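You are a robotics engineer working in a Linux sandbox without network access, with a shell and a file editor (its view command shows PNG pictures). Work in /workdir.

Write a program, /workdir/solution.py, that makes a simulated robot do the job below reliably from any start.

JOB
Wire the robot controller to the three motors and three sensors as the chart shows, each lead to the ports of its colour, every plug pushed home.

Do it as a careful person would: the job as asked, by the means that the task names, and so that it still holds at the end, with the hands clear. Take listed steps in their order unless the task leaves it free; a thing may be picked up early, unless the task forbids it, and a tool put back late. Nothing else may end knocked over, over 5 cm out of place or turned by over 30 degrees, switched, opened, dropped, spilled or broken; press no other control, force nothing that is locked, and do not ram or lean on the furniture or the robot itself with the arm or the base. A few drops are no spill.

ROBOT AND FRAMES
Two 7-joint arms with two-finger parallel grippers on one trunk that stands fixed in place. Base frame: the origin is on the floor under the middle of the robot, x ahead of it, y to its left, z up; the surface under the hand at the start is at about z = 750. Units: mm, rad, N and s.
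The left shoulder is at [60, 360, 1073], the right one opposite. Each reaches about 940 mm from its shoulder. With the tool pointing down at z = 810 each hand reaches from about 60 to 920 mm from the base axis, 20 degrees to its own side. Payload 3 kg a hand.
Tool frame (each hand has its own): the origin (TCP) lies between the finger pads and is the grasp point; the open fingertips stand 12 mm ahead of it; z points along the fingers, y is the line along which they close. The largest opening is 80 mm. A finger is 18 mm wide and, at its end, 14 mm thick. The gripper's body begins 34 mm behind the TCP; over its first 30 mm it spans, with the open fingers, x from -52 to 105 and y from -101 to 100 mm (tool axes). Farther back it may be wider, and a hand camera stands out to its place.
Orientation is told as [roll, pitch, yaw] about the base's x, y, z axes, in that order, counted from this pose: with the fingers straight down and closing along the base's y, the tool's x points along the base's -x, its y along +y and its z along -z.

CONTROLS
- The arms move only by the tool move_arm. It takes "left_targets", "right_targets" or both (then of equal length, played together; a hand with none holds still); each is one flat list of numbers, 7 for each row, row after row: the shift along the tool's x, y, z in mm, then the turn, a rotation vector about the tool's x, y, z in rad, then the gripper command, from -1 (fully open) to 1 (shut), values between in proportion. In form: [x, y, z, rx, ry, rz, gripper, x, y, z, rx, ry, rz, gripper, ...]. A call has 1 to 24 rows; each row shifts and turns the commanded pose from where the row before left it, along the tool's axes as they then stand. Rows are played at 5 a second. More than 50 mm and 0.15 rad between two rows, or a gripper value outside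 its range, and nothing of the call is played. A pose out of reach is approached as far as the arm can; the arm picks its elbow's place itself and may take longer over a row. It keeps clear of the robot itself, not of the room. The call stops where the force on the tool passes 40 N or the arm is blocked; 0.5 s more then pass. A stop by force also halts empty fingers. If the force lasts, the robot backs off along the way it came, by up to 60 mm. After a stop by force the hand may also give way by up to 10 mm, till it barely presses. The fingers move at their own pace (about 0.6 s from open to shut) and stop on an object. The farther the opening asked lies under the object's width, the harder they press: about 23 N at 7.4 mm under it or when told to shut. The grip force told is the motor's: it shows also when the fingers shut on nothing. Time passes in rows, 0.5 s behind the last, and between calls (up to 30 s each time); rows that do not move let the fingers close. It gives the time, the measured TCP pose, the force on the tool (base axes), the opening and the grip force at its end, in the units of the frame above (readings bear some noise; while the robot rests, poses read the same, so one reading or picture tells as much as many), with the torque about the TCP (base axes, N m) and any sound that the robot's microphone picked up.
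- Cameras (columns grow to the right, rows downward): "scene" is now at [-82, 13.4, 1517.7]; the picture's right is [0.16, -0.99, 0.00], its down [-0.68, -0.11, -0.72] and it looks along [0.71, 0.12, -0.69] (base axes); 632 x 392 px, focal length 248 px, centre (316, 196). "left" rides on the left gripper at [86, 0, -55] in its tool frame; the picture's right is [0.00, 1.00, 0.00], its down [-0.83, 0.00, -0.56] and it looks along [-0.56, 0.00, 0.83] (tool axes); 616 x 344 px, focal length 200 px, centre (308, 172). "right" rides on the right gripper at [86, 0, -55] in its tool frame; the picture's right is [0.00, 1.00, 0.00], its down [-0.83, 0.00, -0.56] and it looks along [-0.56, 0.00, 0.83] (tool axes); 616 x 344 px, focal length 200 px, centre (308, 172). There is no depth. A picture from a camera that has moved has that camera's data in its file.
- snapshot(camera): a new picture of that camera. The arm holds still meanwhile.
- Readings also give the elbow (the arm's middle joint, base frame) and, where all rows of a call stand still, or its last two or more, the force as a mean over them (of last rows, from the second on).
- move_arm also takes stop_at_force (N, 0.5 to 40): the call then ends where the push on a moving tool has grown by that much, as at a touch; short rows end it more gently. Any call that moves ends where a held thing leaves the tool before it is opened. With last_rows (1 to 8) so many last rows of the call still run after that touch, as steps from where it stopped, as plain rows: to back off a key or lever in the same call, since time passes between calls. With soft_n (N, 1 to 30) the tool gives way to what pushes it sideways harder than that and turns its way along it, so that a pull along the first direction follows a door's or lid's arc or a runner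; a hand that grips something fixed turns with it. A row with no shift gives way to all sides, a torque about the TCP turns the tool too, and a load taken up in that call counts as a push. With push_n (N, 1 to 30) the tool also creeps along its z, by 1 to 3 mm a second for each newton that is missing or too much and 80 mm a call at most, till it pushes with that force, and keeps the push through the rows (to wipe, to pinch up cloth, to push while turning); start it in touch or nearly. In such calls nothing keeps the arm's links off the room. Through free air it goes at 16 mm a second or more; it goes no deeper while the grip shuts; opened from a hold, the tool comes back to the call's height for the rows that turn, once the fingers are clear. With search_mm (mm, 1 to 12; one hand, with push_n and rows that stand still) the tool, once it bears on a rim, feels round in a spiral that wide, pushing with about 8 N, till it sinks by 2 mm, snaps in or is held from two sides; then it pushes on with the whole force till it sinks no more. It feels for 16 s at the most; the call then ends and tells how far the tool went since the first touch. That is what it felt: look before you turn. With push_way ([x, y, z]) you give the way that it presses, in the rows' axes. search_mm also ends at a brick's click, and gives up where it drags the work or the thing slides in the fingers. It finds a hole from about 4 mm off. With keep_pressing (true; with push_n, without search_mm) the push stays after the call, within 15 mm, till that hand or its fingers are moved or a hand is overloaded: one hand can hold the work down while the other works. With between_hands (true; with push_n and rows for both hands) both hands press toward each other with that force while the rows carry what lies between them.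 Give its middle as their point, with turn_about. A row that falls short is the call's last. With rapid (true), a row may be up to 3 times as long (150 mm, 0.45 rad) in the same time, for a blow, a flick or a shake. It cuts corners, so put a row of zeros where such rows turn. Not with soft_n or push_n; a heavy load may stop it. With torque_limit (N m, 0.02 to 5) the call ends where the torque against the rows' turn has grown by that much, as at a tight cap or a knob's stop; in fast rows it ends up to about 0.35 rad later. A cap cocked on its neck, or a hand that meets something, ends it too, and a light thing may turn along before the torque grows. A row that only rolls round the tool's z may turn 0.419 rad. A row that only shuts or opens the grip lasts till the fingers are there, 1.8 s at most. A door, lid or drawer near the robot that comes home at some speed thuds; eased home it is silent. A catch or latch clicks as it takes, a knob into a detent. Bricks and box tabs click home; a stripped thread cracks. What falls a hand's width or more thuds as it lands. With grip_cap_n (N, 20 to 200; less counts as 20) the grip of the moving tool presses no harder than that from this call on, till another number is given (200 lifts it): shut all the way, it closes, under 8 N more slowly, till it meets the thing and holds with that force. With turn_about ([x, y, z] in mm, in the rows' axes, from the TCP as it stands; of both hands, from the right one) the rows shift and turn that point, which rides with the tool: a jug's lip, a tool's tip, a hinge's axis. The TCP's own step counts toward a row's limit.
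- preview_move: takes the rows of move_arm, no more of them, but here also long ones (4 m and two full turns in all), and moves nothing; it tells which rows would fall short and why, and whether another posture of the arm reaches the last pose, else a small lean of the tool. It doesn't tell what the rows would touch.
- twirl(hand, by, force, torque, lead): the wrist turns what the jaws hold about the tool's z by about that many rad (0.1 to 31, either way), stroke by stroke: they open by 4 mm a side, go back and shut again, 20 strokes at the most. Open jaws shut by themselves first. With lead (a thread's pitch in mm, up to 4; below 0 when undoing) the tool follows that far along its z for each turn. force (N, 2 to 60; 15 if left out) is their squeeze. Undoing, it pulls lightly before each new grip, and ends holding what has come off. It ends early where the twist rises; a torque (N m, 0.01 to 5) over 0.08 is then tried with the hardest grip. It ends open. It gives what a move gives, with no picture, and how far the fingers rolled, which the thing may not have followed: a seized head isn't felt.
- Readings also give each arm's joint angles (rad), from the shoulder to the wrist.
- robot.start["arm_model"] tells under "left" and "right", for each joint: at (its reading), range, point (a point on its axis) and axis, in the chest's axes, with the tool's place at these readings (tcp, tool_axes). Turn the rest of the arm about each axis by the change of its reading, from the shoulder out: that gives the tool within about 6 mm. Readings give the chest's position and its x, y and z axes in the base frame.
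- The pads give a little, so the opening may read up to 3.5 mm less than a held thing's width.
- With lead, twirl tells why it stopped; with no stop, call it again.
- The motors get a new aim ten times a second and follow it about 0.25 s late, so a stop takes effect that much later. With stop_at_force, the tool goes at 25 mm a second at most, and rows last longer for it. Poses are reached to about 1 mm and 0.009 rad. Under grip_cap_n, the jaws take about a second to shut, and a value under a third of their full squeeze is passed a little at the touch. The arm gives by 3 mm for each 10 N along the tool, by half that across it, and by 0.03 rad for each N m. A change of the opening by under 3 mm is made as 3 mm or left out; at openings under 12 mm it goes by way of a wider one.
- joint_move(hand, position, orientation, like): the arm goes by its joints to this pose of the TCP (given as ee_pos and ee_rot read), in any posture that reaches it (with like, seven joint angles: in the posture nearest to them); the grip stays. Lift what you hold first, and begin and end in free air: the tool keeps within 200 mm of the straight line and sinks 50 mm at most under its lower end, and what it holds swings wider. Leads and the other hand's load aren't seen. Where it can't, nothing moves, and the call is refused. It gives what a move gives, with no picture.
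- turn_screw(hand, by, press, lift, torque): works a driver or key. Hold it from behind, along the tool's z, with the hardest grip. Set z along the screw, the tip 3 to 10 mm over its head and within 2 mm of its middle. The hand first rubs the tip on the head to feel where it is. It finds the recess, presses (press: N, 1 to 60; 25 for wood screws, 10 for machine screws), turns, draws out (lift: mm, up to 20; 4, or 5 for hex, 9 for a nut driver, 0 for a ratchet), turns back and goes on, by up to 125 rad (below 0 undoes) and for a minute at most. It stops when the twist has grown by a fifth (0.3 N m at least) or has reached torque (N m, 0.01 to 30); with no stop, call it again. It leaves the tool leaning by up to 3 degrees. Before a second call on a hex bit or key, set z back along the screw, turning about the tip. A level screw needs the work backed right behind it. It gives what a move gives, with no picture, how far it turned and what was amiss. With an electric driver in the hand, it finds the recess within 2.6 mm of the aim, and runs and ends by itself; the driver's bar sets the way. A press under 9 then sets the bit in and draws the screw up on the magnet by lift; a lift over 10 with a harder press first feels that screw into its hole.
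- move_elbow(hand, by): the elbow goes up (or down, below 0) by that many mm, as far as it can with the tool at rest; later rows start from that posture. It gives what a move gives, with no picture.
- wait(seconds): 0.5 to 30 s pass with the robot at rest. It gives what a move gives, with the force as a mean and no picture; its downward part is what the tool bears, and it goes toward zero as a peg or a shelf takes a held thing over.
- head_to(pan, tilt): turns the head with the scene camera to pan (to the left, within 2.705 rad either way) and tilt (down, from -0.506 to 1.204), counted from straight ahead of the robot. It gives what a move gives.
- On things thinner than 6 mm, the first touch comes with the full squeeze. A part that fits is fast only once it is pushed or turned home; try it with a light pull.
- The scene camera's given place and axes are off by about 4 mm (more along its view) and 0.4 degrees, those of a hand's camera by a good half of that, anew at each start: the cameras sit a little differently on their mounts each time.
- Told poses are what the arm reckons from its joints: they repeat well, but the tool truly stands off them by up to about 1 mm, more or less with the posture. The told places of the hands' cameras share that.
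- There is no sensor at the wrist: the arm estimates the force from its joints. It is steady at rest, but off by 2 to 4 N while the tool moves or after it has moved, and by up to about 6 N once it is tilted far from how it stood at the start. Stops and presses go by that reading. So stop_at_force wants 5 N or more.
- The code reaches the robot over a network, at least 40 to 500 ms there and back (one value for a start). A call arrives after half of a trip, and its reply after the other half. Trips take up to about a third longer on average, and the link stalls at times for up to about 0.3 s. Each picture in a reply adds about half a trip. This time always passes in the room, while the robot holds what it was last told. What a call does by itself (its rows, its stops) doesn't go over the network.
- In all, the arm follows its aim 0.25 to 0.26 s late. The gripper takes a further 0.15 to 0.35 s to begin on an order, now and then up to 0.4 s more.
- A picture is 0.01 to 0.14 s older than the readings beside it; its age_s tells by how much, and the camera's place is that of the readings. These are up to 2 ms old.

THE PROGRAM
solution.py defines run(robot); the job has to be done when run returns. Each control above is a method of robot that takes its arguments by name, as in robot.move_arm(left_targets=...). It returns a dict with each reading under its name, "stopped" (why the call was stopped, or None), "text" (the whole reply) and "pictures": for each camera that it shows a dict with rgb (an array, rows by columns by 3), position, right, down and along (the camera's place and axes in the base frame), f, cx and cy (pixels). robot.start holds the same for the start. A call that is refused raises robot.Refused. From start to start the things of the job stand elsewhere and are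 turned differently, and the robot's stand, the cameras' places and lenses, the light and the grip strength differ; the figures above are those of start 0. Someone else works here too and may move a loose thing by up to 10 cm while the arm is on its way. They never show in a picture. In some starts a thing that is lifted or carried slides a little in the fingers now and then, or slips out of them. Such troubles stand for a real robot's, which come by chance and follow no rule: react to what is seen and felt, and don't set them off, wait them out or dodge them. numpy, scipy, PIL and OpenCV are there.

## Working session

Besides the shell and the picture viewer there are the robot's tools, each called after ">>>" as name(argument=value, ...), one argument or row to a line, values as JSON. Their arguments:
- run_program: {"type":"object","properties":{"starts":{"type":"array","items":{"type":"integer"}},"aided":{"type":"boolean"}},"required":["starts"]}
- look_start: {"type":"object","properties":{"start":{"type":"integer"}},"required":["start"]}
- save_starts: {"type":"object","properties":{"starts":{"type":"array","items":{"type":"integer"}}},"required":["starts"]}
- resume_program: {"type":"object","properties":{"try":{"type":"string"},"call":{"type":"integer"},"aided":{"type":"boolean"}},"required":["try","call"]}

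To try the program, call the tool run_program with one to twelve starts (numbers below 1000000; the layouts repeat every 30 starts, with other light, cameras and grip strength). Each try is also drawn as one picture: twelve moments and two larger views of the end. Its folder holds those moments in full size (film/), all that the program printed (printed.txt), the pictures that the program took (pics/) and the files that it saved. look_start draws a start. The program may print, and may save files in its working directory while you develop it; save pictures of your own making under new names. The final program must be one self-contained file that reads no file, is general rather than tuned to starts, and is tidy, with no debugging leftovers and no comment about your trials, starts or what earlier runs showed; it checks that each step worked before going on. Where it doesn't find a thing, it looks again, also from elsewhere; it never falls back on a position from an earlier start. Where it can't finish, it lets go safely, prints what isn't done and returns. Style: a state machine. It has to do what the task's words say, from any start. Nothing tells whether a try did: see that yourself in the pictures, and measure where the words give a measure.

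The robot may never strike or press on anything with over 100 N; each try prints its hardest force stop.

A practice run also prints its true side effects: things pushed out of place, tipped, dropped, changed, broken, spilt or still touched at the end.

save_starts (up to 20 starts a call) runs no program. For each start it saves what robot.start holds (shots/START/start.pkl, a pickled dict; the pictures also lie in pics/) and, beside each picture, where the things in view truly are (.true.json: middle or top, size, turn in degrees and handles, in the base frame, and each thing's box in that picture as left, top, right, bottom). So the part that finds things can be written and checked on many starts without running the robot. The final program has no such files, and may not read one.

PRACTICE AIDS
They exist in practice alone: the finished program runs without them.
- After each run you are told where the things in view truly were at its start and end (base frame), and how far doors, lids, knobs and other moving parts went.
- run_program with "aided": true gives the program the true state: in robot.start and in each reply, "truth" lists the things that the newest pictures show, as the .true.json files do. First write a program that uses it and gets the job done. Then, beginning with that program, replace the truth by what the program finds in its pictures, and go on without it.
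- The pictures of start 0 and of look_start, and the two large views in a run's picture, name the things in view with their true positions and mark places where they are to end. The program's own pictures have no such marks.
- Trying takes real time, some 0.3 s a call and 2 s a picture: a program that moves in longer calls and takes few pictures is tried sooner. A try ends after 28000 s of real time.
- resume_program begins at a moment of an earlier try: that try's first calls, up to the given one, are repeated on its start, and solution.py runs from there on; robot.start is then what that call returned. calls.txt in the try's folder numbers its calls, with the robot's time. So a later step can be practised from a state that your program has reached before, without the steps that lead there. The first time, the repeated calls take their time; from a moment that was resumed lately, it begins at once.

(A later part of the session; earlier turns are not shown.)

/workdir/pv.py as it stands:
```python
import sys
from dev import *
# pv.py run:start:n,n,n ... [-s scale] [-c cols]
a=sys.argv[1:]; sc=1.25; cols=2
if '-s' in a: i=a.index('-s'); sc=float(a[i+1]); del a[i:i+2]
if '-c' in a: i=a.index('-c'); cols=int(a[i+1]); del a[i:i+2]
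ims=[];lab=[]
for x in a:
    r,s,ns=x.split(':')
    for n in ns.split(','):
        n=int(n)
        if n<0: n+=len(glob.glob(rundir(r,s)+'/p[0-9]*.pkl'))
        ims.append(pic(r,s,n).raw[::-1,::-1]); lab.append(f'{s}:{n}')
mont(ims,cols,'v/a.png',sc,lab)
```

```bash
cd /workdir && cat src/d_rig.py src/e_arm.py && python rv.py 34:175:22-35
```

```text
# ---------------------------------------------------------------- the controller, motors and sensors

LABEL_RISE = 23.2
HOME = 16.0
PANEL = 0.8
OUTLINE_BIAS = {"red": 0.35, "yellow": -0.2, "blue": 0.1, "motor": 0.0, "sensor": 0.55}


@dataclass(eq=False)
class Port:
    """A socket on the controller, a motor or a sensor. Its label's colour is that of the lead it takes."""

    kind: str
    colour: str
    pose: np.ndarray
    on_controller: bool
    filled: bool = False
    home: bool = False
    presses: int = 0

    def seat(self, short=0.0):
        """The pose of a plug that is that far short of home."""
        return self.pose @ frame([-HOME - short, 0, 0])

    def check(self, pictures, doubt):
        """See whether a plug is in it, and whether that is still home. doubt: how far these pictures may mislead."""
        short = plug_in_port(self, pictures)
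        self.filled = short is not None
        self.home = self.filled and self.home and -2 - doubt < short < 0.9 + 0.2 * self.presses + doubt

    def __str__(self):
        return f"{self.colour} {self.kind} lead at the {'controller' if self.on_controller else self.kind}"


def label_shape(colour):
    return [Part(box([0], (-11, 11), (LABEL_RISE - 7.5, LABEL_RISE + 7.5)), colour)]


def label_spots(pictures, colour):
    """Places of ports whose label would explain a patch of this colour in the pictures."""
    xs, ys = np.arange(560.0, 960.0, 4.0), np.arange(-700.0, 700.0, 2.0)
    heights = PORT_Z + LABEL_RISE + np.array([-11.5, -4.5, 0, 4.5, 11.5])
    grid = np.stack(np.meshgrid(xs, ys, heights, indexing="ij"), -1)
    total, views = 0.0, 0.0
    for picture in pictures:
        amount = picture.amount(colour, grid)
        band, border = amount[..., 1:4].mean(axis=-1), amount[..., [0, 4]].mean(axis=-1)
        inside = np.mean([np.roll(band, k, axis=1) for k in (-4, -3, 3, 4)], axis=0)
        beside = np.mean([np.roll(band, k, axis=1) for k in (-8, 8)], axis=0)
        offset = grid[:, :, 2] - picture.place
        seen = picture.shows(grid[:, :, 2]) & (np.abs(offset[..., 1]) < 1.1 * offset[..., 0])
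        seen = uniform_filter1d(seen.astype(float), 13, axis=1) > 0.99
        total = total + seen * (inside - beside - uniform_filter1d(border, 9, axis=1))
        views = views + seen
    response = cv2.GaussianBlur((total / (views + 0.3)).astype(np.float32), None, 1.0)
    peaks = (response > 0.25) & (response >= cv2.dilate(response, np.ones((15, 15), np.uint8)))
    return [(response[i, j], np.array([xs[i], ys[j], PORT_Z])) for i, j in zip(*np.nonzero(peaks))]


def squareness(pictures, pose):
    """How much darker the corners of a square hole at this port are than its surroundings."""
    shares = []
    for picture in pictures:
        def light(points):
            return picture.read(picture.rgb, picture.project(apply(pose, points))).mean()

        if picture.shows(apply(pose, box([0], (-9, 9), (-7, 7)))).all():
            shares.append((light(box([0], (-3, 3), (-5.5, 5.5))) - light(box([0], (-5.3, 5.3), (-2, 2))))
                          / light(box([0], (-9, 9), (-7, 7))))
    return np.mean(shares) if shares else 0.0


def find_ports(pictures):
    """The twelve ports from left to right, or None unless all are found."""
    spots = {colour: label_spots(pictures, colour) for colour in COLOURS}

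    def along_line(x, slope):
        near = {colour: [spot for spot in spots[colour] if abs(spot[1][0] - x - slope * spot[1][1]) < 14]
                for colour in COLOURS}
        return [(colour, *spot) for colour in COLOURS for spot in sorted(near[colour], key=lambda s: -s[0])[:4]]

    row = max((along_line(x, slope) for x in np.arange(560, 960, 5) for slope in np.linspace(-0.2, 0.2, 11)),
              key=lambda labels: sum(response for _, response, _ in labels))
    if len(row) < 12:
        return None
    row.sort(key=lambda label: -label[2][1])
    colours, places = [label[0] for label in row], np.array([label[2] for label in row])
    if any(set(colours[first:first + 3]) != set(COLOURS) for first in (0, 3, 6, 9)):
        return None
    for spread in ([5, 3, 0.5], [0.3, 2, 0.5]):
        slope, x = np.polyfit(places[:, 1], places[:, 0], 1)
        starts = [frame([x + slope * y, y, PORT_Z], euler(yaw=-np.arctan(slope))) for y in places[:, 1]]
        poses = [fit(label_shape(colour), start, pictures, spread + [1e-4] * 3, (4, 3, 2)).pose
                 for colour, start in zip(colours, starts)]
        places = np.array([pose[:3, 3] for pose in poses])
    square = np.array([squareness(pictures, pose) for pose in poses])
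    kinds = KINDS if square[:6].sum() > square[6:].sum() else KINDS[::-1]
    return [Port(kinds[index // 6], colours[index], pose, 3 <= index < 9) for index, pose in enumerate(poses)]


def plug_in_port(port, pictures):
    """How far short of home a plug sits in the port, judged against the port's label; None if it is empty.

    One camera's pictures are used, since two cameras disagree by more than is to be measured.
    """
    cameras = [view.camera for view in nearest_views(pictures, port.seat())]
    camera = max(cameras, key=cameras.count, default=None)
    views = nearest_views([picture for picture in pictures if picture.camera == camera], port.seat())
    plug = max((fit_plug(port.kind, port.colour, port.seat(short), views, [3, 2, 1, 0.01, 0.05, 0.05])
                for short in (0, 6)), key=lambda plug: plug.score)
    if plug.score < 0.2:
        return None
    label = fit(label_shape(port.colour), port.pose, views, [2, 2, 1, 1e-4, 1e-4, 1e-4], (4, 3, 2))
    short = -HOME - apply(invert(label.pose), plug.pose[:3, 3])[0]
    return short + OUTLINE_BIAS[port.colour] + OUTLINE_BIAS[port.kind] + PANEL * port.on_controller


# ---------------------------------------------------------------- arms

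SHOULDER = np.array([60.0, 360.0, 1073.0])
SHUT, WIDE = 0.0, 80.0
UPRIGHT = [0.0, -0.4, 0.0, 2.3, 0.0, 1.2, 0.0]


class Arm:
    """One arm with its gripper and camera."""

    def __init__(self, robot, side):
        self.robot, self.side = robot, side
        self.sign = 1 if side == "left" else -1
        self.mount = MOUNT
        self.parked = False
        self.heard = ""
        self.pops = 0
        self.read(robot.start)
        self.asked = WIDE

    def read(self, reply):
        self.pose = frame(reply[f"{self.side}_ee_pos"], euler(*reply[f"{self.side}_ee_rot"]) @ FINGERS_DOWN)
        self.force = np.array(reply[f"{self.side}_contact_force"], float)
        self.opening = reply[f"{self.side}_width"]
        self.joints = np.array(reply[f"{self.side}_joint angles"], float)
        self.stopped = reply["stopped"]
        self.listen(reply)

    def listen(self, reply):
        sounds = " ".join(line for line in reply["text"].splitlines() if line.startswith("heard"))
        self.heard += sounds
        self.pops += sounds.count("pop")

    def take_pops(self):
        """How many plugs were heard to pop out of their ports since this was last asked."""
        pops, self.pops = self.pops, 0
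        return pops

    def margin(self, pose):
        """How far the wrist would stay within the arm's reach."""
        reach = pose[:3, 3] - 207 * pose[:3, 2] - SHOULDER * [1, self.sign, 1]
        along = reach @ pose[:3, 2]
        return 719 - np.hypot(along, np.sqrt(reach @ reach - along ** 2) - 88)

    def play(self, rows, **options):
        """Play any number of rows at the opening last asked; True if nothing stopped the hand."""
        self.heard = ""
        jaws = 1 - min(self.asked, WIDE) / 40
        for first in range(0, len(rows), 24):
            targets = [float(value) for row in rows[first:first + 24] for value in (*row, jaws)]
            self.read(self.robot.move_arm(**{f"{self.side}_targets": targets}, **options))
            if self.stopped:
                return False
        return True

    def move(self, *poses, opening=None, step=45.0, touch=None):
        """Go straight through the poses; True if nothing stopped the hand. touch: the force that stops it."""
        self.asked = self.asked if opening is None else opening
        self.parked = False
        rows, here, turn_step = [], self.pose, min(0.12, 0.015 * step)
        for pose in poses:
            shift, turn = (pose - here)[:3, 3], untwist(invert(here) @ pose)[3:]
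            count = int(max(1, np.ceil(np.linalg.norm(shift) / step), np.ceil(np.linalg.norm(turn) / turn_step)))
            for done in range(count):
                axes = here[:3, :3] @ Rotation.from_rotvec(turn * done / count).as_matrix()
                rows.append(np.r_[shift @ axes, turn] / count)
            here = pose
        return self.play(rows, **({} if touch is None else {"stop_at_force": touch}))

    def grip(self, opening):
        self.asked = opening
        self.play([np.zeros(6)] * 2)

    def above(self, height):
        """The present pose, raised to that height if it is lower."""
        return shifted(self.pose, [0, 0, max(0.0, height - self.pose[2, 3])])

    def look(self):
        reply = self.robot.snapshot(camera=self.side)
        self.listen(reply)
        return Picture(reply["pictures"][self.side], self.mount, self.opening, self.side)

    def park(self):
        if not self.parked:
            self.move(self.above(BENCH_Z + 170), hand_pose([450, 480 * self.sign, BENCH_Z + 280]))
            self.parked = True

    def unwind(self):
        """Set an elbow upright that has drifted round, before a joint comes to its end."""
        if abs(self.joints[2]) > 1.3:
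            self.park()
            with suppress(self.robot.Refused):
                self.read(self.robot.joint_move(hand=self.side, position=self.pose[:3, 3].tolist(),
                                                orientation=[0.0] * 3, like=UPRIGHT))
```

```bash
cd /workdir && cat src/a_base.py src/c_plug.py && cat build.sh && ls old
```

```text
"""Wire a robot controller to three motors and three sensors.

Square plugs are for the motors and round ones for the sensors; each lead joins the two ports of
its kind that are labelled in its colour. The class Wiring at the end is the state machine.

Lengths are mm, angles rad, forces N, poses 4 x 4 matrices in the base frame. The frame of a plug
has x toward its nose and y across its wide side; that of a port has x into it and z up.
"""
from collections import namedtuple
from contextlib import suppress
from dataclasses import dataclass
from enum import Enum, auto
from functools import cache
from itertools import product

import cv2
import numpy as np
from scipy.ndimage import gaussian_filter1d, uniform_filter1d
from scipy.spatial.transform import Rotation

COLOURS = ("red", "yellow", "blue")
BENCH_Z = 750.0
PORT_Z = BENCH_Z + 45.4


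# ---------------------------------------------------------------- geometry

def frame(position=(0, 0, 0), turn=None):
    pose = np.eye(4)
    pose[:3, 3] = position
    if turn is not None:
        pose[:3, :3] = turn
    return pose


def euler(roll=0.0, pitch=0.0, yaw=0.0):
    return Rotation.from_euler("xyz", [roll, pitch, yaw]).as_matrix()


def twist(step):
    """The pose made of a shift (first three) and a rotation vector (last three)."""
    return frame(step[:3], Rotation.from_rotvec(step[3:]).as_matrix())


def untwist(pose):
    return np.r_[pose[:3, 3], Rotation.from_matrix(pose[:3, :3]).as_rotvec()]


def invert(pose):
    return frame(-pose[:3, :3].T @ pose[:3, 3], pose[:3, :3].T)


def apply(pose, points):
    return np.asarray(points, float) @ pose[:3, :3].T + pose[:3, 3]


def shifted(pose, shift):
    """The pose moved along the base axes."""
    return frame(shift) @ pose


def distance(pose, other):
    return np.linalg.norm((pose - other)[:3, 3])


def angles(pose):
    """Roll, pitch and yaw."""
    return Rotation.from_matrix(pose[:3, :3]).as_euler("xyz")


def direction(yaw):
    return np.stack([np.cos(yaw), np.sin(yaw), np.zeros_like(yaw)], axis=-1)


def ramp(value, low, high):
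    """0 at low, 1 at high, and level beyond."""
    return np.clip((value - low) / (high - low), 0.0, 1.0)


def box(xs, ys, zs):
    """The points made of every combination of these coordinates."""
    return np.array(list(product(xs, ys, zs)), float)


def lattice(window, step, height):
    """A level grid of points over a window (x range, y range)."""
    xs, ys = (np.arange(low, high, step) for low, high in window)
    return np.stack(np.meshgrid(xs, ys, [height], indexing="ij"), -1)[:, :, 0]


FINGERS_DOWN = np.diag([-1.0, 1.0, -1.0])


def hand_pose(position, yaw=0.0, lean=0.0):
    """A tool pose whose fingers lean forward from straight down."""
    return frame(position, euler(0, -lean, yaw) @ FINGERS_DOWN)


# ---------------------------------------------------------------- plugs

KINDS = ("motor", "sensor")
PLUG_Z = BENCH_Z + 7.5
NOSE = 25.5
WIDTH = {"motor": 18.0, "sensor": 15.0}
BODY = {"motor": (-12.5, 15.5), "sensor": (-13.0, 5.2)}
HEADINGS = np.linspace(0, 2 * np.pi, 30, endpoint=False)
SURE_SCORE = 0.38
Plug = namedtuple("Plug", "kind colour pose score")


def turned(*sections):
    """Points of a round part, from (place along the axis, radius) pairs."""
    around = np.linspace(0, 2 * np.pi, 20, endpoint=False)
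    return np.array([[x, radius * np.cos(a), radius * np.sin(a)] for x, radius in sections for a in around])


def squared(*sections):
    """Points of a square part, from (place along the axis, width, height, chamfer) sections."""
    return np.vstack([box([x], (cut_y - wide / 2, wide / 2 - cut_y), (cut_z - high / 2, high / 2 - cut_z))
                      for x, wide, high, chamfer in sections for cut_y, cut_z in ((0, chamfer), (chamfer, 0))])


def plug_shape(kind, colour):
    """Cable end, black boot, coloured body and nose."""
    back, front = BODY[kind]
    tail = [Part(turned((back - 26, 2.5), (back - 12, 2.5)), None), Part(turned((back - 12, 3), (back, 4.7)), "black")]
    if kind == "motor":
        body = squared((back, 14.6, 11.6, 0.6), (back + 1.7, 18, 15, 1.6),
                       (front - 0.8, 18, 15, 1.6), (front, 16.4, 13.4, 1.1))
        return tail + [Part(body, colour), Part(squared((front, 11.5, 7.5, 0.5), (NOSE, 11.5, 7.5, 0.5)), "black")]
    return tail + [Part(turned((back, 5.7), (back + 2.1, 7.5), (front, 7.5)), colour),
                   Part(turned((front, 7.5), (15.2, 7.5)), "metal"), Part(turned((15.2, 4.5), (NOSE, 4.5)), "metal")]


def rough_score(picture, kind, colour, poses):
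    """How well plugs at these poses agree with the picture, judged on a few points. Other leads may cover some."""
    def mean(tint, points, doubt=0.5):
        image = picture.tint(tint) + doubt * (picture.tint("lead") - picture.tint(colour))
        pixels = picture.project(points @ poses[:, :3, :3].transpose(0, 2, 1) + poses[:, None, :3, 3])
        return picture.read(image, pixels).mean(axis=1)

    back, front = BODY[kind]
    side = WIDTH[kind] / 2
    body = mean(colour, box(np.linspace(back + 2, front - 2, 5), (3 - side, 0, side - 3), [3]))
    beside = mean(colour, box(np.linspace(back, front, 4), (-side - 4, side + 4), [0]), 0)
    boot = mean("black", box((-21, -18, -15.5), [0], [1]))
    cable = mean(colour, box((-28, -32, -36), [0], [0]))
    ahead = box((front + 5, front + 8), (-3, 0, 3), [3])
    nose = mean("black" if kind == "motor" else "metal", ahead) - mean(colour, ahead, 0)
    return 3 * body - beside + boot + cable + 0.7 * nose


def fill(picture, shape, pose, colour):
    """The share of the parts' visible area that has their tint, more than made up for where other leads
    hide it, since they hide edges too. None when little of the body shows."""
    hulls = [hull_of(picture, apply(pose, part.points)) for part in shape]
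    shares = []
    for part, hull in zip(shape, hulls):
        low, high = part.points.min(axis=0), part.points.max(axis=0)
        points = apply(pose, box(*(np.linspace(a, b, 7)[1:-1] for a, b in zip(low, high))))
        pixels = picture.project(points)
        keep = picture.shows(points) & (depth_inside(hull, pixels) > 0.7)
        if part.tint in COLOURS and keep.mean() < 0.4:
            return None
        for other in hulls:
            if other is not hull:
                keep &= depth_inside(other, pixels) < 0
        if part.tint and keep.sum() >= 6:
            covered = picture.amount("lead", points[keep]).mean() - picture.amount(colour, points[keep]).mean()
            found = picture.amount(part.tint, points[keep]).mean() / (1 - 0.85 * min(covered, 0.5)) ** 2
            shares += [found] * (3 if part.tint in COLOURS else 1)
    return float(np.mean(shares)) if shares else None


def fit_plug(kind, colour, start, pictures, spread, reaches=(4, 3, 2, 2)):
    """The plug that fits the pictures near the start pose, scored by its edges and its colours."""
    shape = plug_shape(kind, colour)
    pose, support = fit(shape, start, pictures, spread, reaches)
    fills = [share for share in (fill(picture, shape, pose, colour) for picture in pictures) if share is not None]
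    return Plug(kind, colour, pose, support * np.mean(fills) if fills else 0.0)


def thick_spots(picture, colour, window, least=0.7):
    """Places at plug height where the colour is too broad for a cable."""
    grid = lattice(window, 2.0, PLUG_Z)
    away = np.linalg.norm(grid - picture.place, axis=-1)
    seen = picture.shows(grid) & (away < 3.2 * (picture.place[2] - PLUG_Z))
    broad = cv2.GaussianBlur(picture.amount(colour, grid) * seen, None, 2.2)
    peaks = (broad > least) & (broad >= cv2.dilate(broad, np.ones((7, 7), np.uint8)))
    return grid[peaks]


def distinct(plugs, least):
    """The plugs of at least that score, and of those at one place only the best."""
    kept = []
    for plug in sorted(plugs, key=lambda plug: -plug.score):
        if plug.score > least and all(distance(plug.pose, other.pose) > 13 for other in kept):
            kept.append(plug)
    return kept


def every_pose(places, turns):
    poses = np.repeat([frame(turn=turn) for turn in turns], len(places), axis=0)
    poses[:, :3, 3] = np.tile(places, (len(turns), 1))
    return poses


def find_plugs(picture, window):
    """The plugs that lie on the bench within the window (x range, y range)."""
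    turns = [euler(yaw=yaw) for yaw in HEADINGS]
    found = []
    for colour in COLOURS:
        for spot in thick_spots(picture, colour, window):
            poses = every_pose(spot + box((-6, -3, 0, 3, 6), (-6, -3, 0, 3, 6), [0]), turns)
            for kind in KINDS:
                scores = rough_score(picture, kind, colour, poses)
                if scores.max() > 3.4:
                    found.append(fit_plug(kind, colour, poses[scores.argmax()], [picture], [4, 4, 1.5, 0.1, 0.05, 0.2]))
    return distinct(found, 0.2)


def nearest_views(pictures, pose, count=3):
    """The pictures that show a plug at this pose from nearest by."""
    axis = apply(pose, box((-20, -10, 0, 10), [0], [0]))
    showing = [picture for picture in pictures if picture.shows(axis).all()]
    return sorted(showing, key=lambda picture: np.linalg.norm(picture.place - pose[:3, 3]))[:count]


def settle_plug(kind, colour, start, views):
    """Fit a plug to several pictures. A square one may lie rolled, though flat is likelier."""
    tries = []
    for roll in (0, 0.5, -0.5, np.pi / 2) if kind == "motor" else (0,):
        tries.append(fit_plug(kind, colour, start @ frame(turn=euler(roll)), views, [4, 4, 3, 0.15, 0.15, 0.15]))
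        if tries[0].score > 0.62:
            break
    return max(tries, key=lambda result: result.score + 0.05 * (result is tries[0]))


def sight_line(picture, place, rises):
    """The points at these heights over a place that the picture shows in the same spot."""
    return place + np.outer(rises, (picture.place - place) / (picture.place - place)[2])


def gather_plugs(pictures, window):
    """The loose plugs found in any of the pictures; the other pictures tell how high each lies."""
    found = [(plug, picture) for picture in pictures for plug in find_plugs(picture, window)]
    plugs, tried = [], []
    for plug, picture in sorted(found, key=lambda pair: -pair[0].score):
        if not any(other[:2] == plug[:2] and distance(other.pose, plug.pose) < 8 for other in tried):
            tried.append(plug)
            views = nearest_views(pictures, plug.pose)
            poses = every_pose(sight_line(picture, plug.pose[:3, 3], range(0, 42, 3)), [plug.pose[:3, :3]])
            scores = sum((rough_score(view, *plug[:2], poses) for view in views), -0.02 * np.arange(len(poses)))
            plugs.append(settle_plug(*plug[:2], poses[scores.argmax()], views))
    return distinct(plugs, 0.25)


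def hunt_plugs(kind, colour, pictures, window, known):
    """A slow search, away from the known plugs, for plugs that lie tilted or half hidden."""
    turns = [euler(0, pitch, yaw) for yaw in HEADINGS for pitch in (0, 0.3, -0.3)]
    taken, plugs = [plug.pose[:3, 3] for plug in known], []
    for picture in pictures:
        for spot in thick_spots(picture, colour, window, 0.6):
            line = sight_line(picture, spot, range(0, 25, 4))
            if all(np.linalg.norm(line - place, axis=1).min() > 12 for place in taken):
                poses = every_pose((line[:, None] + box((-4, 0, 4), (-4, 0, 4), [0])).reshape(-1, 3), turns)
                views = nearest_views(pictures, frame(spot), 4) or [picture]
                scores = np.mean([rough_score(view, kind, colour, poses) for view in views], axis=0)
                taken.append(poses[scores.argmax(), :3, 3])
                if scores.max() > 2.8:
                    plugs.append(settle_plug(kind, colour, poses[scores.argmax()], views))
    return plugs
#!/bin/bash
# build.sh [dev|final] [extra files]
cd /workdir
if [ "$1" = final ]; then cat src/*.py > solution.py; else shift; cat src/*.py dbg.py "$@" > solution.py; fi
python -m py_compile solution.py && wc -l solution.py
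final_030.py
final_before_tidy.py
src_013
src_014
src_018
src_019
src_025
src_026
src_027
src_028
src_029
src_030
src_033
```

View /workdir/v/a.png

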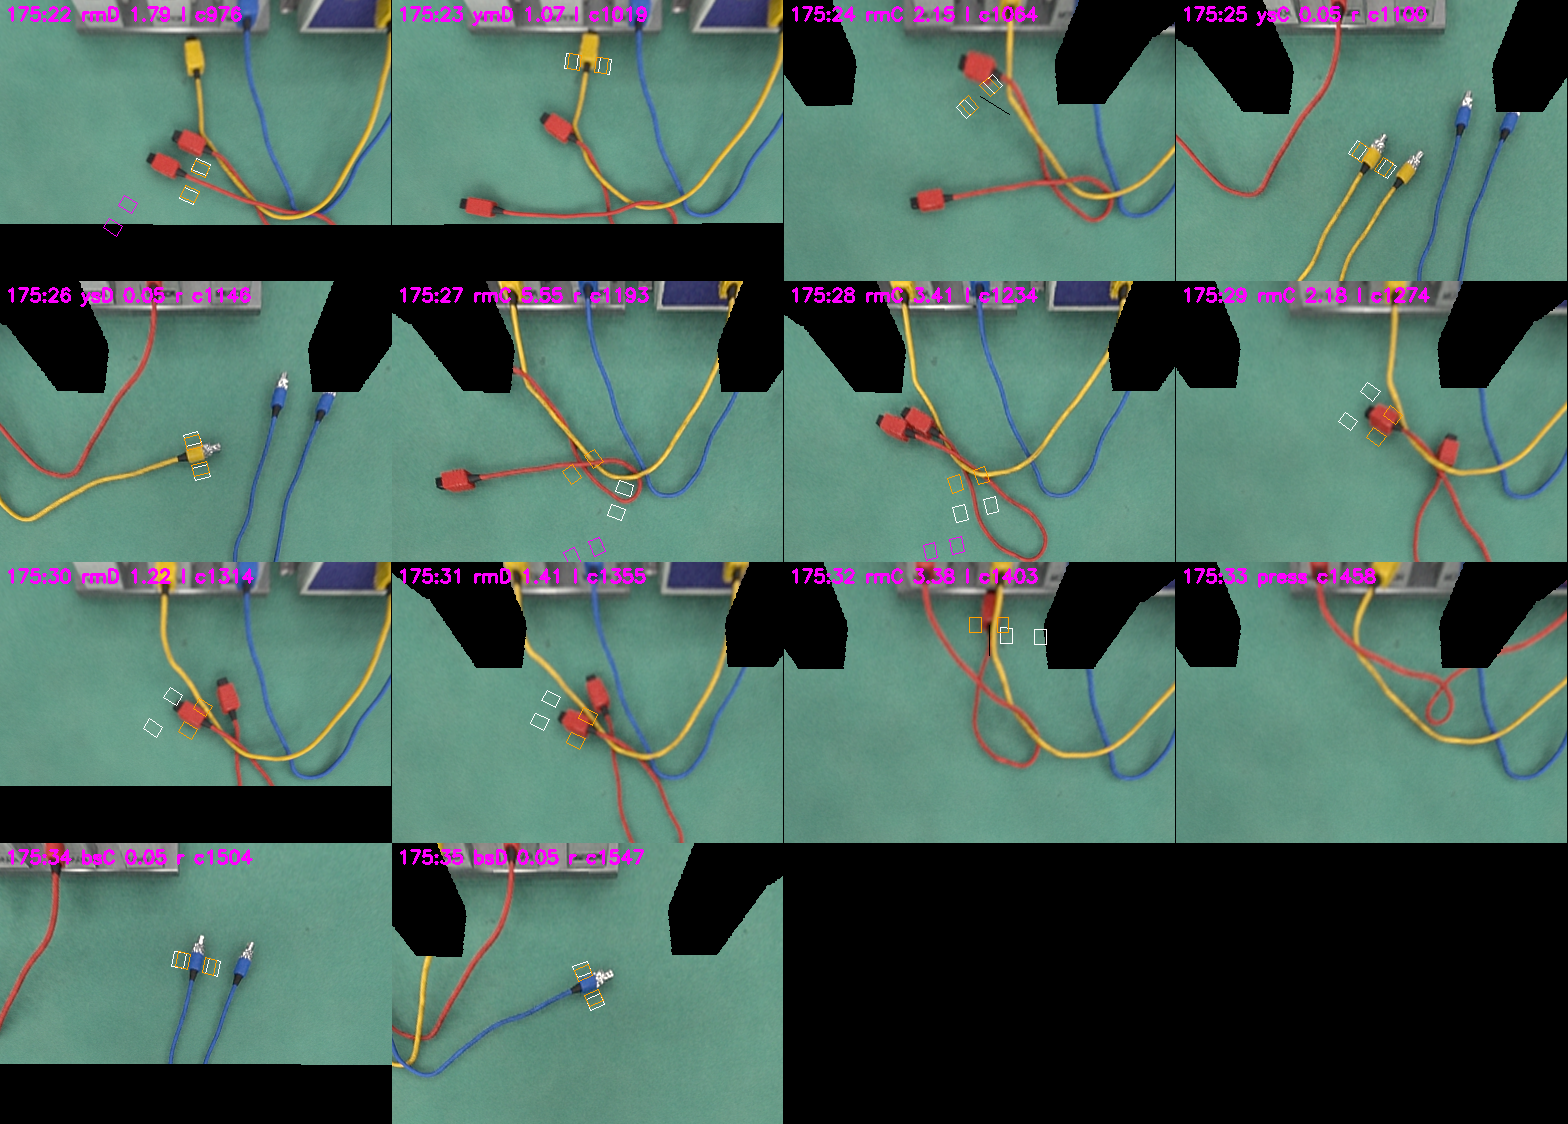

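```bash
cd /workdir && cat rl.py | head -40; cat dbg.py | head -120; python rl.py 34 175 0-40 2>&1 | cut -c1-260 | head -150
```

```text
import sys,re,glob,pickle
# rl.py run start round[,round]  : log of these rounds (approach .. before survey)
run,st=sys.argv[1:3]; ks=[int(k) for k in sys.argv[3].split(',')]
f=(glob.glob(f'/workdir/runs/{int(run):03d}_start{st}/log.txt') or glob.glob(f'/workdir/runs/{int(run):03d}_start{st}_*/log.txt'))[0]
k=-1;on=False
for l in open(f):
    m=re.match(r'([A-Z_]+) call (\d+)',l)
    if m:
        if m.group(1) in('APPROACH','PRESS','FINISH'): k+=1; on=k in ks
        if m.group(1)=='SURVEY': on=False
    if on:
        l=l.rstrip().replace('the force on the tool changed by as much as','TOUCH').replace('-0 ','0 ').replace('     ','  ').replace('(left hand): ','').replace('(right hand): ','')
        l=re.sub(r' \| ?(left|right)_mean force: \[[^]]*\]','',l); l=re.sub(r' t [\d.]+','',l); l=re.sub(r' +',' ',l)
        print(l[:170])


# ======== dev only
import pickle as _pk, functools as _ft
np.set_printoptions(precision=1, suppress=True, linewidth=220)
LOG = open("log.txt", "w")
def log(*a):
    print(*a, file=LOG); LOG.flush()
def ps(p):
    e = np.degrees(Rotation.from_matrix(p[:3, :3]).as_euler("xyz"))
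    return f"({p[0,3]:.1f},{p[1,3]:.1f},{p[2,3]:.1f}|r{e[0]:.0f} p{e[1]:.0f} y{e[2]:.0f})"
def hs(p): return ps(p @ frame(turn=FINGERS_DOWN))
CALL = [0]; LAST = {}; SHOTS = []
_play = Arm.play
def play(self, rows, **o):
    ok = _play(self, rows, **o); CALL[0] += (len(rows) + 23) // 24
    log(f"     {self.side[0]} {len(rows)}r {o.get('stop_at_force','')} ->", hs(self.pose), "F", self.force, "w", self.opening, "t", LAST.get("time"), "q", self.joints[[0, 1, 2, 4, 6]], self.heard, (self.stopped or "")[:75], LAST.get("extra", ""))
    return ok
Arm.play = play
_read = Arm.read
def read(self, reply):
    h = self.heard; _read(self, reply); LAST["time"] = reply["time"]; h = self.heard[len(h):]
    if "pop" in h or "thud" in h: SEQ.append("(" + h[7:] + ")")
    if "out of reach" in reply["text"] and SEQ[-1:] != ["(reach)"]: SEQ.append("(reach)")
    if "left the tool" in (self.stopped or ""): SEQ.append("(slip)")
    LAST["extra"] = " | ".join(l[:260] for l in reply["text"].splitlines() if not l.startswith(("left_", "right_", "left joints", "right joints", "chest", "head pan", "time", "heard", "stopped", "stops so far")))
Arm.read = read
def look(self):
    r = self.robot.snapshot(camera=self.side); CALL[0] += 1; self.listen(r)
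    if "heard" in r["text"]: log("     snapshot", r["text"][:200].replace("\n", " ")); SEQ.append("(snapshot sound)")
    shot = r["pictures"][self.side]
    p = Picture(shot, self.mount, self.opening, self.side); p.n = len(SHOTS); p.truth = r.get("truth")
    SHOTS.append(1)
    _pk.dump(dict(shot=shot, mount=self.mount, opening=self.opening, truth=p.truth), open(f"p{p.n:03d}.pkl", "wb"))
    log(f"     pic {p.n}")
    return p
Arm.look = look
_fp = fit_plug
QUIET = [0]
def fit_plug(kind, colour, start, pictures, *a, **k):
    r = _fp(kind, colour, start, pictures, *a, **k)
    if not QUIET[0]: log(f"     fit {colour} {kind} {ps(r.pose)} score {r.score:.2f} moved", untwist(invert(start) @ r.pose)[:3])
    return r
def _quiet(f):
    def g(*a, **k):
        QUIET[0] += 1
        try: return f(*a, **k)
        finally: QUIET[0] -= 1
    return g
_pip = _quiet(plug_in_port)
SHORT = {}
def plug_in_port(port, pictures):
    r = _pip(port, pictures); SHORT[port] = r; return r
_si = _quiet(Scene.__init__)
def si(self, pictures, ports):
    _si(self, pictures, ports); self.numbers = [p.n for p in pictures]
    log("   filled", "".join("1" if p.filled else "0" for p in ports), "short", [round(float(SHORT[p]), 1) for p in ports if SHORT.get(p) is not None], "pics", [p.n for p in pictures])
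    for p in sorted(self.loose, key=lambda p: -p.pose[1, 3]): log(f"   plug {p.colour[0]}{p.kind[0]} {ps(p.pose)} {p.score:.2f}")
Scene.__init__ = si
def pn(port): return f"{port.colour[0]}{port.kind[0]}{'C' if port.on_controller else 'D'}"
def pl(g):
    rel = invert(resting(g.plug))
    return (f"{pn(g.port)} {g.cost:.2f} {g.arm.side[0]} {hs(g.way[-1])} open {g.opening} back {-apply(rel, g.way[-1][:3, 3])[0]:.0f} land {-apply(rel, g.way[0][:3, 3])[0]:.0f} side {apply(rel, g.way[0][:3, 3])[1]:.0f} skew {np.degrees(heading(g.way[-1]) - angles(g.plug.pose)[2]):.0f} ret {np.linalg.norm(g.retreat):.0f}"
            + ("" if g.goal is None else f" goal {hs(g.goal)}"))
OPT = []; RANK = {}
_best = Planner.best
def best(self):
    r = _best(self); OPT.append(f"{RANK.get(self, -1):.1f} " + (pl(r) if r else pn(self.port) + " none") + ("" if self.aim is None else f" aim {self.aim[:2]}")); return r
Planner.best = best
_ag = agenda
def agenda(planners):
    r = _ag(planners); RANK.clear(); RANK.update({p: k for k, p in r}); OPT.clear(); return r
SEQ = []; ROUNDS = []
def _wrap(name):
    f = getattr(Wiring, name)
    def g(self):
        log(f"{name.upper()} call {CALL[0]} t {LAST.get('time')}", pl(self.plan) if name == "approach" else pn(self.port) if name == "press" else "")
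        if name in ("approach", "press", "finish") and self.scene:
            p = self.plan if name == "approach" else None
            ROUNDS.append(dict(call=CALL[0], name=name, text=pl(p) if p else name, pics=self.scene.numbers, way=p and p.way, opening=p and p.opening, goal=p and p.goal, retreat=p and p.retreat,
                               plugs=[tuple(q) for q in self.scene.loose], filled=[q.filled for q in self.ports], port=self.port and self.ports.index(self.port), ports=[(q.kind, q.colour, q.pose, q.on_controller) for q in self.ports]))
            _pk.dump(ROUNDS, open("rounds.pkl", "wb"))
        r = f(self)
        if name == "choose":
            for o in OPT: log(f"   option {o}")
            OPT.clear()
        if name == "inspect":
            log("   inspect", [round(float(SHORT[p]), 1) if p.filled else None for p in self.ports]); SEQ.append("[" + " ".join(f"{pn(p)}{SHORT[p] or 0:.1f}" for p in self.ports if not p.home or SHORT[p] > 0.9) + "]")
        if name == "find_rig": log("  ports", [(p.colour[0] + p.kind[0], p.pose[:2, 3].round(1).tolist()) for p in self.ports])
        if name == "approach": SEQ.append(f"{len(ROUNDS) - 1}:" + ("" if self.plan.goal is None else "MV:" if self.planner.aim is None else "C:") + pn(self.port) + ("" if len(self.plan.way) == 1 else "^" if self.plan.way[0][2, 3] > min(w[2, 3] for w in self.plan.way) + 4 else "~"))
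        elif name == "press": SEQ.append(f"{len(ROUNDS) - 1}:PRESS:" + pn(self.port))
        elif name not in ("survey", "choose", "calibrate", "find_rig", "inspect"): SEQ.append(name[:3])
        return r
    setattr(Wiring, name, g)
for _s in State:
    if _s is not State.DONE: _wrap(_s.name.lower())
_unw = Arm.unwind
def unwind(self):
    q = self.joints.copy(); _unw(self)
    if abs(q[2]) > 1.3: CALL[0] += 1; SEQ.append("(unwind)"); log("     unwind", q, self.joints, hs(self.pose))
Arm.unwind = unwind
_sight = Wiring.sight
def sight(self):
    t = _sight(self)
    if t is not None:
        e = untwist(invert(t) @ self.arm.pose @ self.held @ frame([NOSE, 0, 0]))
        log("     sight nose", e[:3], "deg", np.degrees(e[3:]), "port", t[:3, 3], "held", ps(frame(turn=euler(0, -0.314, 0) @ FINGERS_DOWN) @ self.held))
    return t
Wiring.sight = sight
_run = run
def run(robot):
    try: _run(robot)
    finally:
        s = " ".join(SEQ).replace(" gra car ins sea rel", "+").replace(" gra mov let", ">").replace(" let", "/")
        log(s); print(s)
Traceback (most recent call last):
  File "/workdir/rl.py", line 3, in <module>
    run,st=sys.argv[1:3]; ks=[int(k) for k in sys.argv[3].split(',')]
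                              ~~~^^^
ValueError: invalid literal for int() with base 10: '0-40'
```

```bash
cd /workdir && python rl.py 34 175 32,33 | cut -c1-200; f=$(ls -d runs/034_start175*); grep -n -E "filled|inspect|^SURVEY|^INSPECT" $f/log.txt | tail -70 | head -30 | cut -c1-200; python pv.py 34:175:-3,-10
```

```text
APPROACH call 1403 rmC 3.38 l (659.6,174.3,770.3|r0 p-25 y0) open 26.0 back 9 land 23 side -40 skew 0 ret 34
 r 7r -> (449.7,-481.9,1028.4|r1 p0 y0) F [-0.8 2. -1.2] w 80.0 q [ 0. -0.4 -0.3 -0.1 -0.2]
 l 12r -> (661.5,177.5,823.2|r1 p-25 y0) F [ 4.1 -1.5 -2. ] w 39.4 q [ 0.4 0.6 -0.2 -0.6 0.9]
 l 12r -> (448.8,480.1,1029.4|r0 p0 y0) F [ 3.1 -2.5 -0.9] w 39.4 q [-0.1 -0.4 -0.2 -0.1 -0.2]
 l 12r -> (659.4,174.8,822.5|r0 p-25 y0) F [ 2.4 -0.5 -0.4] w 39.4 q [ 0.5 0.6 -0.2 -0.6 0.9]
 pic 506
 fit red motor (668.4,174.6,758.1|r0 p2 y0) score 0.57 moved [-0.3 0.2 0.3]
GRASP call 1408
 l 3r -> (646.1,135.3,832.4|r0 p-25 y-2) F [ 2.7 -1.8 -0.8] w 25.5 q [ 0.5 0.5 -0.2 -0.6 0.9]
 l 6r 8 -> (645.4,134.3,803.9|r0 p-25 y-2) F [ 2.4 -0.6 -0.8] w 25.5 q [ 0.6 0.6 -0.3 -0.6 0.9]
 l 11r 8 -> (646.3,133.9,782.1|r0 p-25 y-2) F [ 2.4 -2.3 0.5] w 25.5 q [ 0.6 0.7 -0.3 -0.6 0.9]
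 l 2r -> (646.3,134.1,782.0|r0 p-25 y-2) F [ 2.5 -2.2 0.5] w 25.5 q [ 0.6 0.7 -0.3 -0.6 0.9]
 l 25r 10 -> (658.9,175.3,770.3|r0 p-25 y0) F [ 1.6 -1.8 -1.5] w 25.6 q [ 0.5 0.7 -0.3 -0.6 0.9] heard: pop
 pic 507
 fit red motor (668.8,175.5,757.6|r0 p0 y-2) score 0.89 moved [ 0.5 0.9 -0.1]
 l 1r 10 -> (660.0,174.4,770.6|r0 p-25 y0) F [ 2.2 -2.1 -3.2] w 25.6 q [ 0.5 0.7 -0.3 -0.6 0.9]
 l 2r -> (660.0,175.4,770.7|r0 p-25 y0) F [ 1.6 -2.2 -3.2] w 17.2 q [ 0.5 0.7 -0.3 -0.6 0.9]
CARRY call 1417
 l 21r 14 -> (640.9,-10.6,808.7|r0 p-25 y0) F [ 1.7 -0.2 -0.2] w 17.2 q [ 0.8 0.7 -0.2 -0.5 1.1]
INSERT call 1418
 pic 508
 fit red motor (651.7,-10.0,795.5|r0 p0 y-0) score 0.85 moved [1.4 0. 0.1]
 sight nose [-14.9 -0.9 0.8] deg [ 0. 0.1 -0.1] port [691.5 -9.7 794.8] held (8.5,0.0,-14.3|r0 p7 y-0)
 l 3r 10 -> (652.4,-9.7,807.4|r0 p-25 y0) F [ 2.2 -0.3 -2.9] w 17.2 q [ 0.8 0.7 -0.2 -0.4 1. ]
 pic 509
 fit red motor (663.4,-9.2,794.2|r0 p0 y-0) score 0.84 moved [ 0.5 -0. -0.1]
 sight nose [-3.1 -0.2 -0.5] deg [-0.1 0.1 -0.1] port [691.7 -9.5 794.6] held (9.0,0.0,-14.4|r0 p7 y-0)
 l 23r 20 -> (670.0,-9.6,808.3|r0 p-25 y0) F [-14.2 3. 1.2] w 17.2 q [ 0.7 0.8 -0.2 -0.4 1. ] heard: snap
SEAT call 1422
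 l 2r 30 -> (670.1,-9.6,808.3|r0 p-25 y-0) F [-20. 3.8 2.5] w 17.2 q [ 0.7 0.8 -0.2 -0.4 1. ]
RELEASE call 1423
 l 1r -> (670.0,-9.5,808.2|r0 p-25 y-0) F [-5.5 0. -0.7] w 17.2 q [ 0.7 0.8 -0.2 -0.4 1. ]
 l 1r -> (670.0,-9.5,808.1|r0 p-25 y-0) F [-2.1 -1.2 -1.5] w 17.2 q [ 0.7 0.8 -0.2 -0.4 1. ]
 l 2r -> (670.4,-8.9,808.4|r0 p-25 y-0) F [ 1.3 -0.3 -0.1] w 21.1 q [ 0.7 0.8 -0.2 -0.4 1. ]
 l 9r -> (650.5,-9.5,868.5|r0 p-25 y-0) F [ 3.5 -0.2 -1.2] w 21.1 q [ 0.8 0.6 -0.2 -0.4 1. ]
PRESS call 1458 ymD
 r 7r -> (451.4,-479.3,1029.9|r0 p0 y0) F [-1.6 -0.3 -0.4] w 80.0 q [ 0. -0.4 -0.3 -0.1 -0.2]
 l 11r -> (644.7,171.1,857.0|r0 p-5 y0) F [ 2.9 -2.1 -0.6] w 22.3 q [ 0.4 0.5 -0.1 0. 0.3]
 pic 525
 l 1r -> (644.3,170.7,851.9|r0 p-5 y-0) F [ 2.1 -1.7 -1.4] w 19.3 q [ 0.4 0.5 -0.1 0. 0.3]
 l 6r 8 -> (645.0,171.7,823.8|r0 p-5 y-0) F [ 1.9 -1.7 -0.7] w 19.3 q [ 0.4 0.5 -0.1 0.1 0.3]
 l 12r 8 -> (644.7,170.6,802.9|r0 p-5 y0) F [ 1.9 -2.2 0.5] w 19.5 q [ 0.4 0.6 -0.1 0.1 0.3]
 l 2r -> (644.5,170.5,801.9|r0 p-5 y0) F [ 2.6 -1.9 -1.2] w 10.3 q [ 0.4 0.6 -0.1 0.1 0.3]
 l 24r 30 -> (651.9,171.1,801.0|r0 p-4 y1) F [-3.2 0.7 0.1] w 10.7 q [ 0.4 0.6 -0.1 0.1 0.3] stopped in row 16 TOUCH
RELEASE call 1466
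 l 2r -> (651.6,170.6,801.6|r0 p-4 y1) F [ 2.6 -2.1 -1.2] w 16.2 q [ 0.4 0.6 -0.1 0.1 0.3]
 l 9r -> (633.2,171.7,861.6|r0 p-5 y1) F [ 2.4 -1.5 -0.6] w 16.3 q [ 0.4 0.4 -0.1 0. 0.3]
2531:   inspect [0.4, None, 0.1, -0.2, -0.0, -0.6, -0.4, -0.5, 0.1, -0.5, -0.2, -0.6]
2532:SURVEY call 1876 t 3499.1 
2560:   filled 111111111111 short [0.7, 6.2, -0.1, 1.0, 0.5, 0.3, 0.5, 0.7, 0.8, -0.1, 0.6, 0.1] pics [711, 712, 713, 714, 715, 716, 717, 718, 719, 720, 721, 722, 723]
2561:INSPECT call 1903 t 3539.2 
2587:   inspect [0.5, None, 0.3, -0.0, 0.1, 0.1, -0.7, 0.0, 0.2, -0.5, -0.1, -0.3]
2588:SURVEY call 1928 t 3573.8 
2616:   filled 111111111111 short [1.6, 5.8, -0.2, 0.4, 0.7, 0.0, 0.5, 0.4, 0.6, -0.2, 0.1, -0.4] pics [736, 737, 738, 739, 740, 741, 742, 743, 744, 745, 746, 747, 748]
2617:INSPECT call 1955 t 3607.7 
2643:   inspect [0.5, None, 0.3, 0.0, -0.1, -0.5, -0.4, -0.8, 0.3, -0.5, -0.1, -0.5]
2644:SURVEY call 1980 t 3642.8 
2672:   filled 111111111111 short [0.7, 5.6, -0.0, 1.2, 0.7, 0.2, 0.6, 1.1, 0.6, -0.3, 0.2, -0.3] pics [761, 762, 763, 764, 765, 766, 767, 768, 769, 770, 771, 772, 773]
2673:INSPECT call 2007 t 3678.9 
2699:   inspect [0.4, None, 0.3, 0.4, -0.3, -0.8, -0.5, -0.9, 0.2, -0.4, -0.2, -0.5]
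2700:SURVEY call 2032 t 3712.6 
2728:   filled 111111111111 short [1.9, 5.5, -0.0, 0.5, 0.5, 0.3, 0.6, 0.6, 1.6, -0.1, 1.1, -0.5] pics [786, 787, 788, 789, 790, 791, 792, 793, 794, 795, 796, 797, 798]
2729:INSPECT call 2059 t 3749.2 
2755:   inspect [0.4, None, 0.3, -0.3, -0.2, -0.4, -0.6, -0.7, 0.3, -0.5, -0.1, -0.4]
2756:SURVEY call 2084 t 3783.7 
2784:   filled 111111111111 short [0.9, 5.7, 0.0, 0.4, 0.7, 0.2, 0.6, 0.4, 0.7, -0.2, 0.3, -0.1] pics [811, 812, 813, 814, 815, 816, 817, 818, 819, 820, 821, 822, 823]
2785:INSPECT call 2111 t 3818.3 
2811:   inspect [0.7, None, 0.3, 0.1, -0.3, -0.3, -0.3, -0.9, 0.5, -0.3, -0.2, -0.4]
2812:SURVEY call 2136 t 3852.7 
2840:   filled 111111111111 short [0.9, 5.7, -0.1, 0.8, 1.1, 0.2, 0.8, 0.9, 0.8, -0.4, 1.1, -0.4] pics [836, 837, 838, 839, 840, 841, 842, 843, 844, 845, 846, 847, 848]
2841:INSPECT call 2163 t 3888.4 
2867:   inspect [0.7, None, 0.3, -0.2, -0.3, -0.5, -0.3, -0.7, 0.2, -0.4, -0.2, -0.4]
2868:SURVEY call 2188 t 3922.0 
2896:   filled 111111111111 short [0.5, 5.8, -0.0, 0.7, 0.9, 0.2, 0.7, 0.4, 2.0, -0.1, 0.8, -0.5] pics [861, 862, 863, 864, 865, 866, 867, 868, 869, 870, 871, 872, 873]
2897:INSPECT call 2215 t 3957.6 
2923:   inspect [0.5, None, 0.3, 0.0, -0.4, -0.8, -0.4, -0.4, 0.2, -0.5, -0.1, -0.2]
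2924:SURVEY call 2240 t 3990.6 
```

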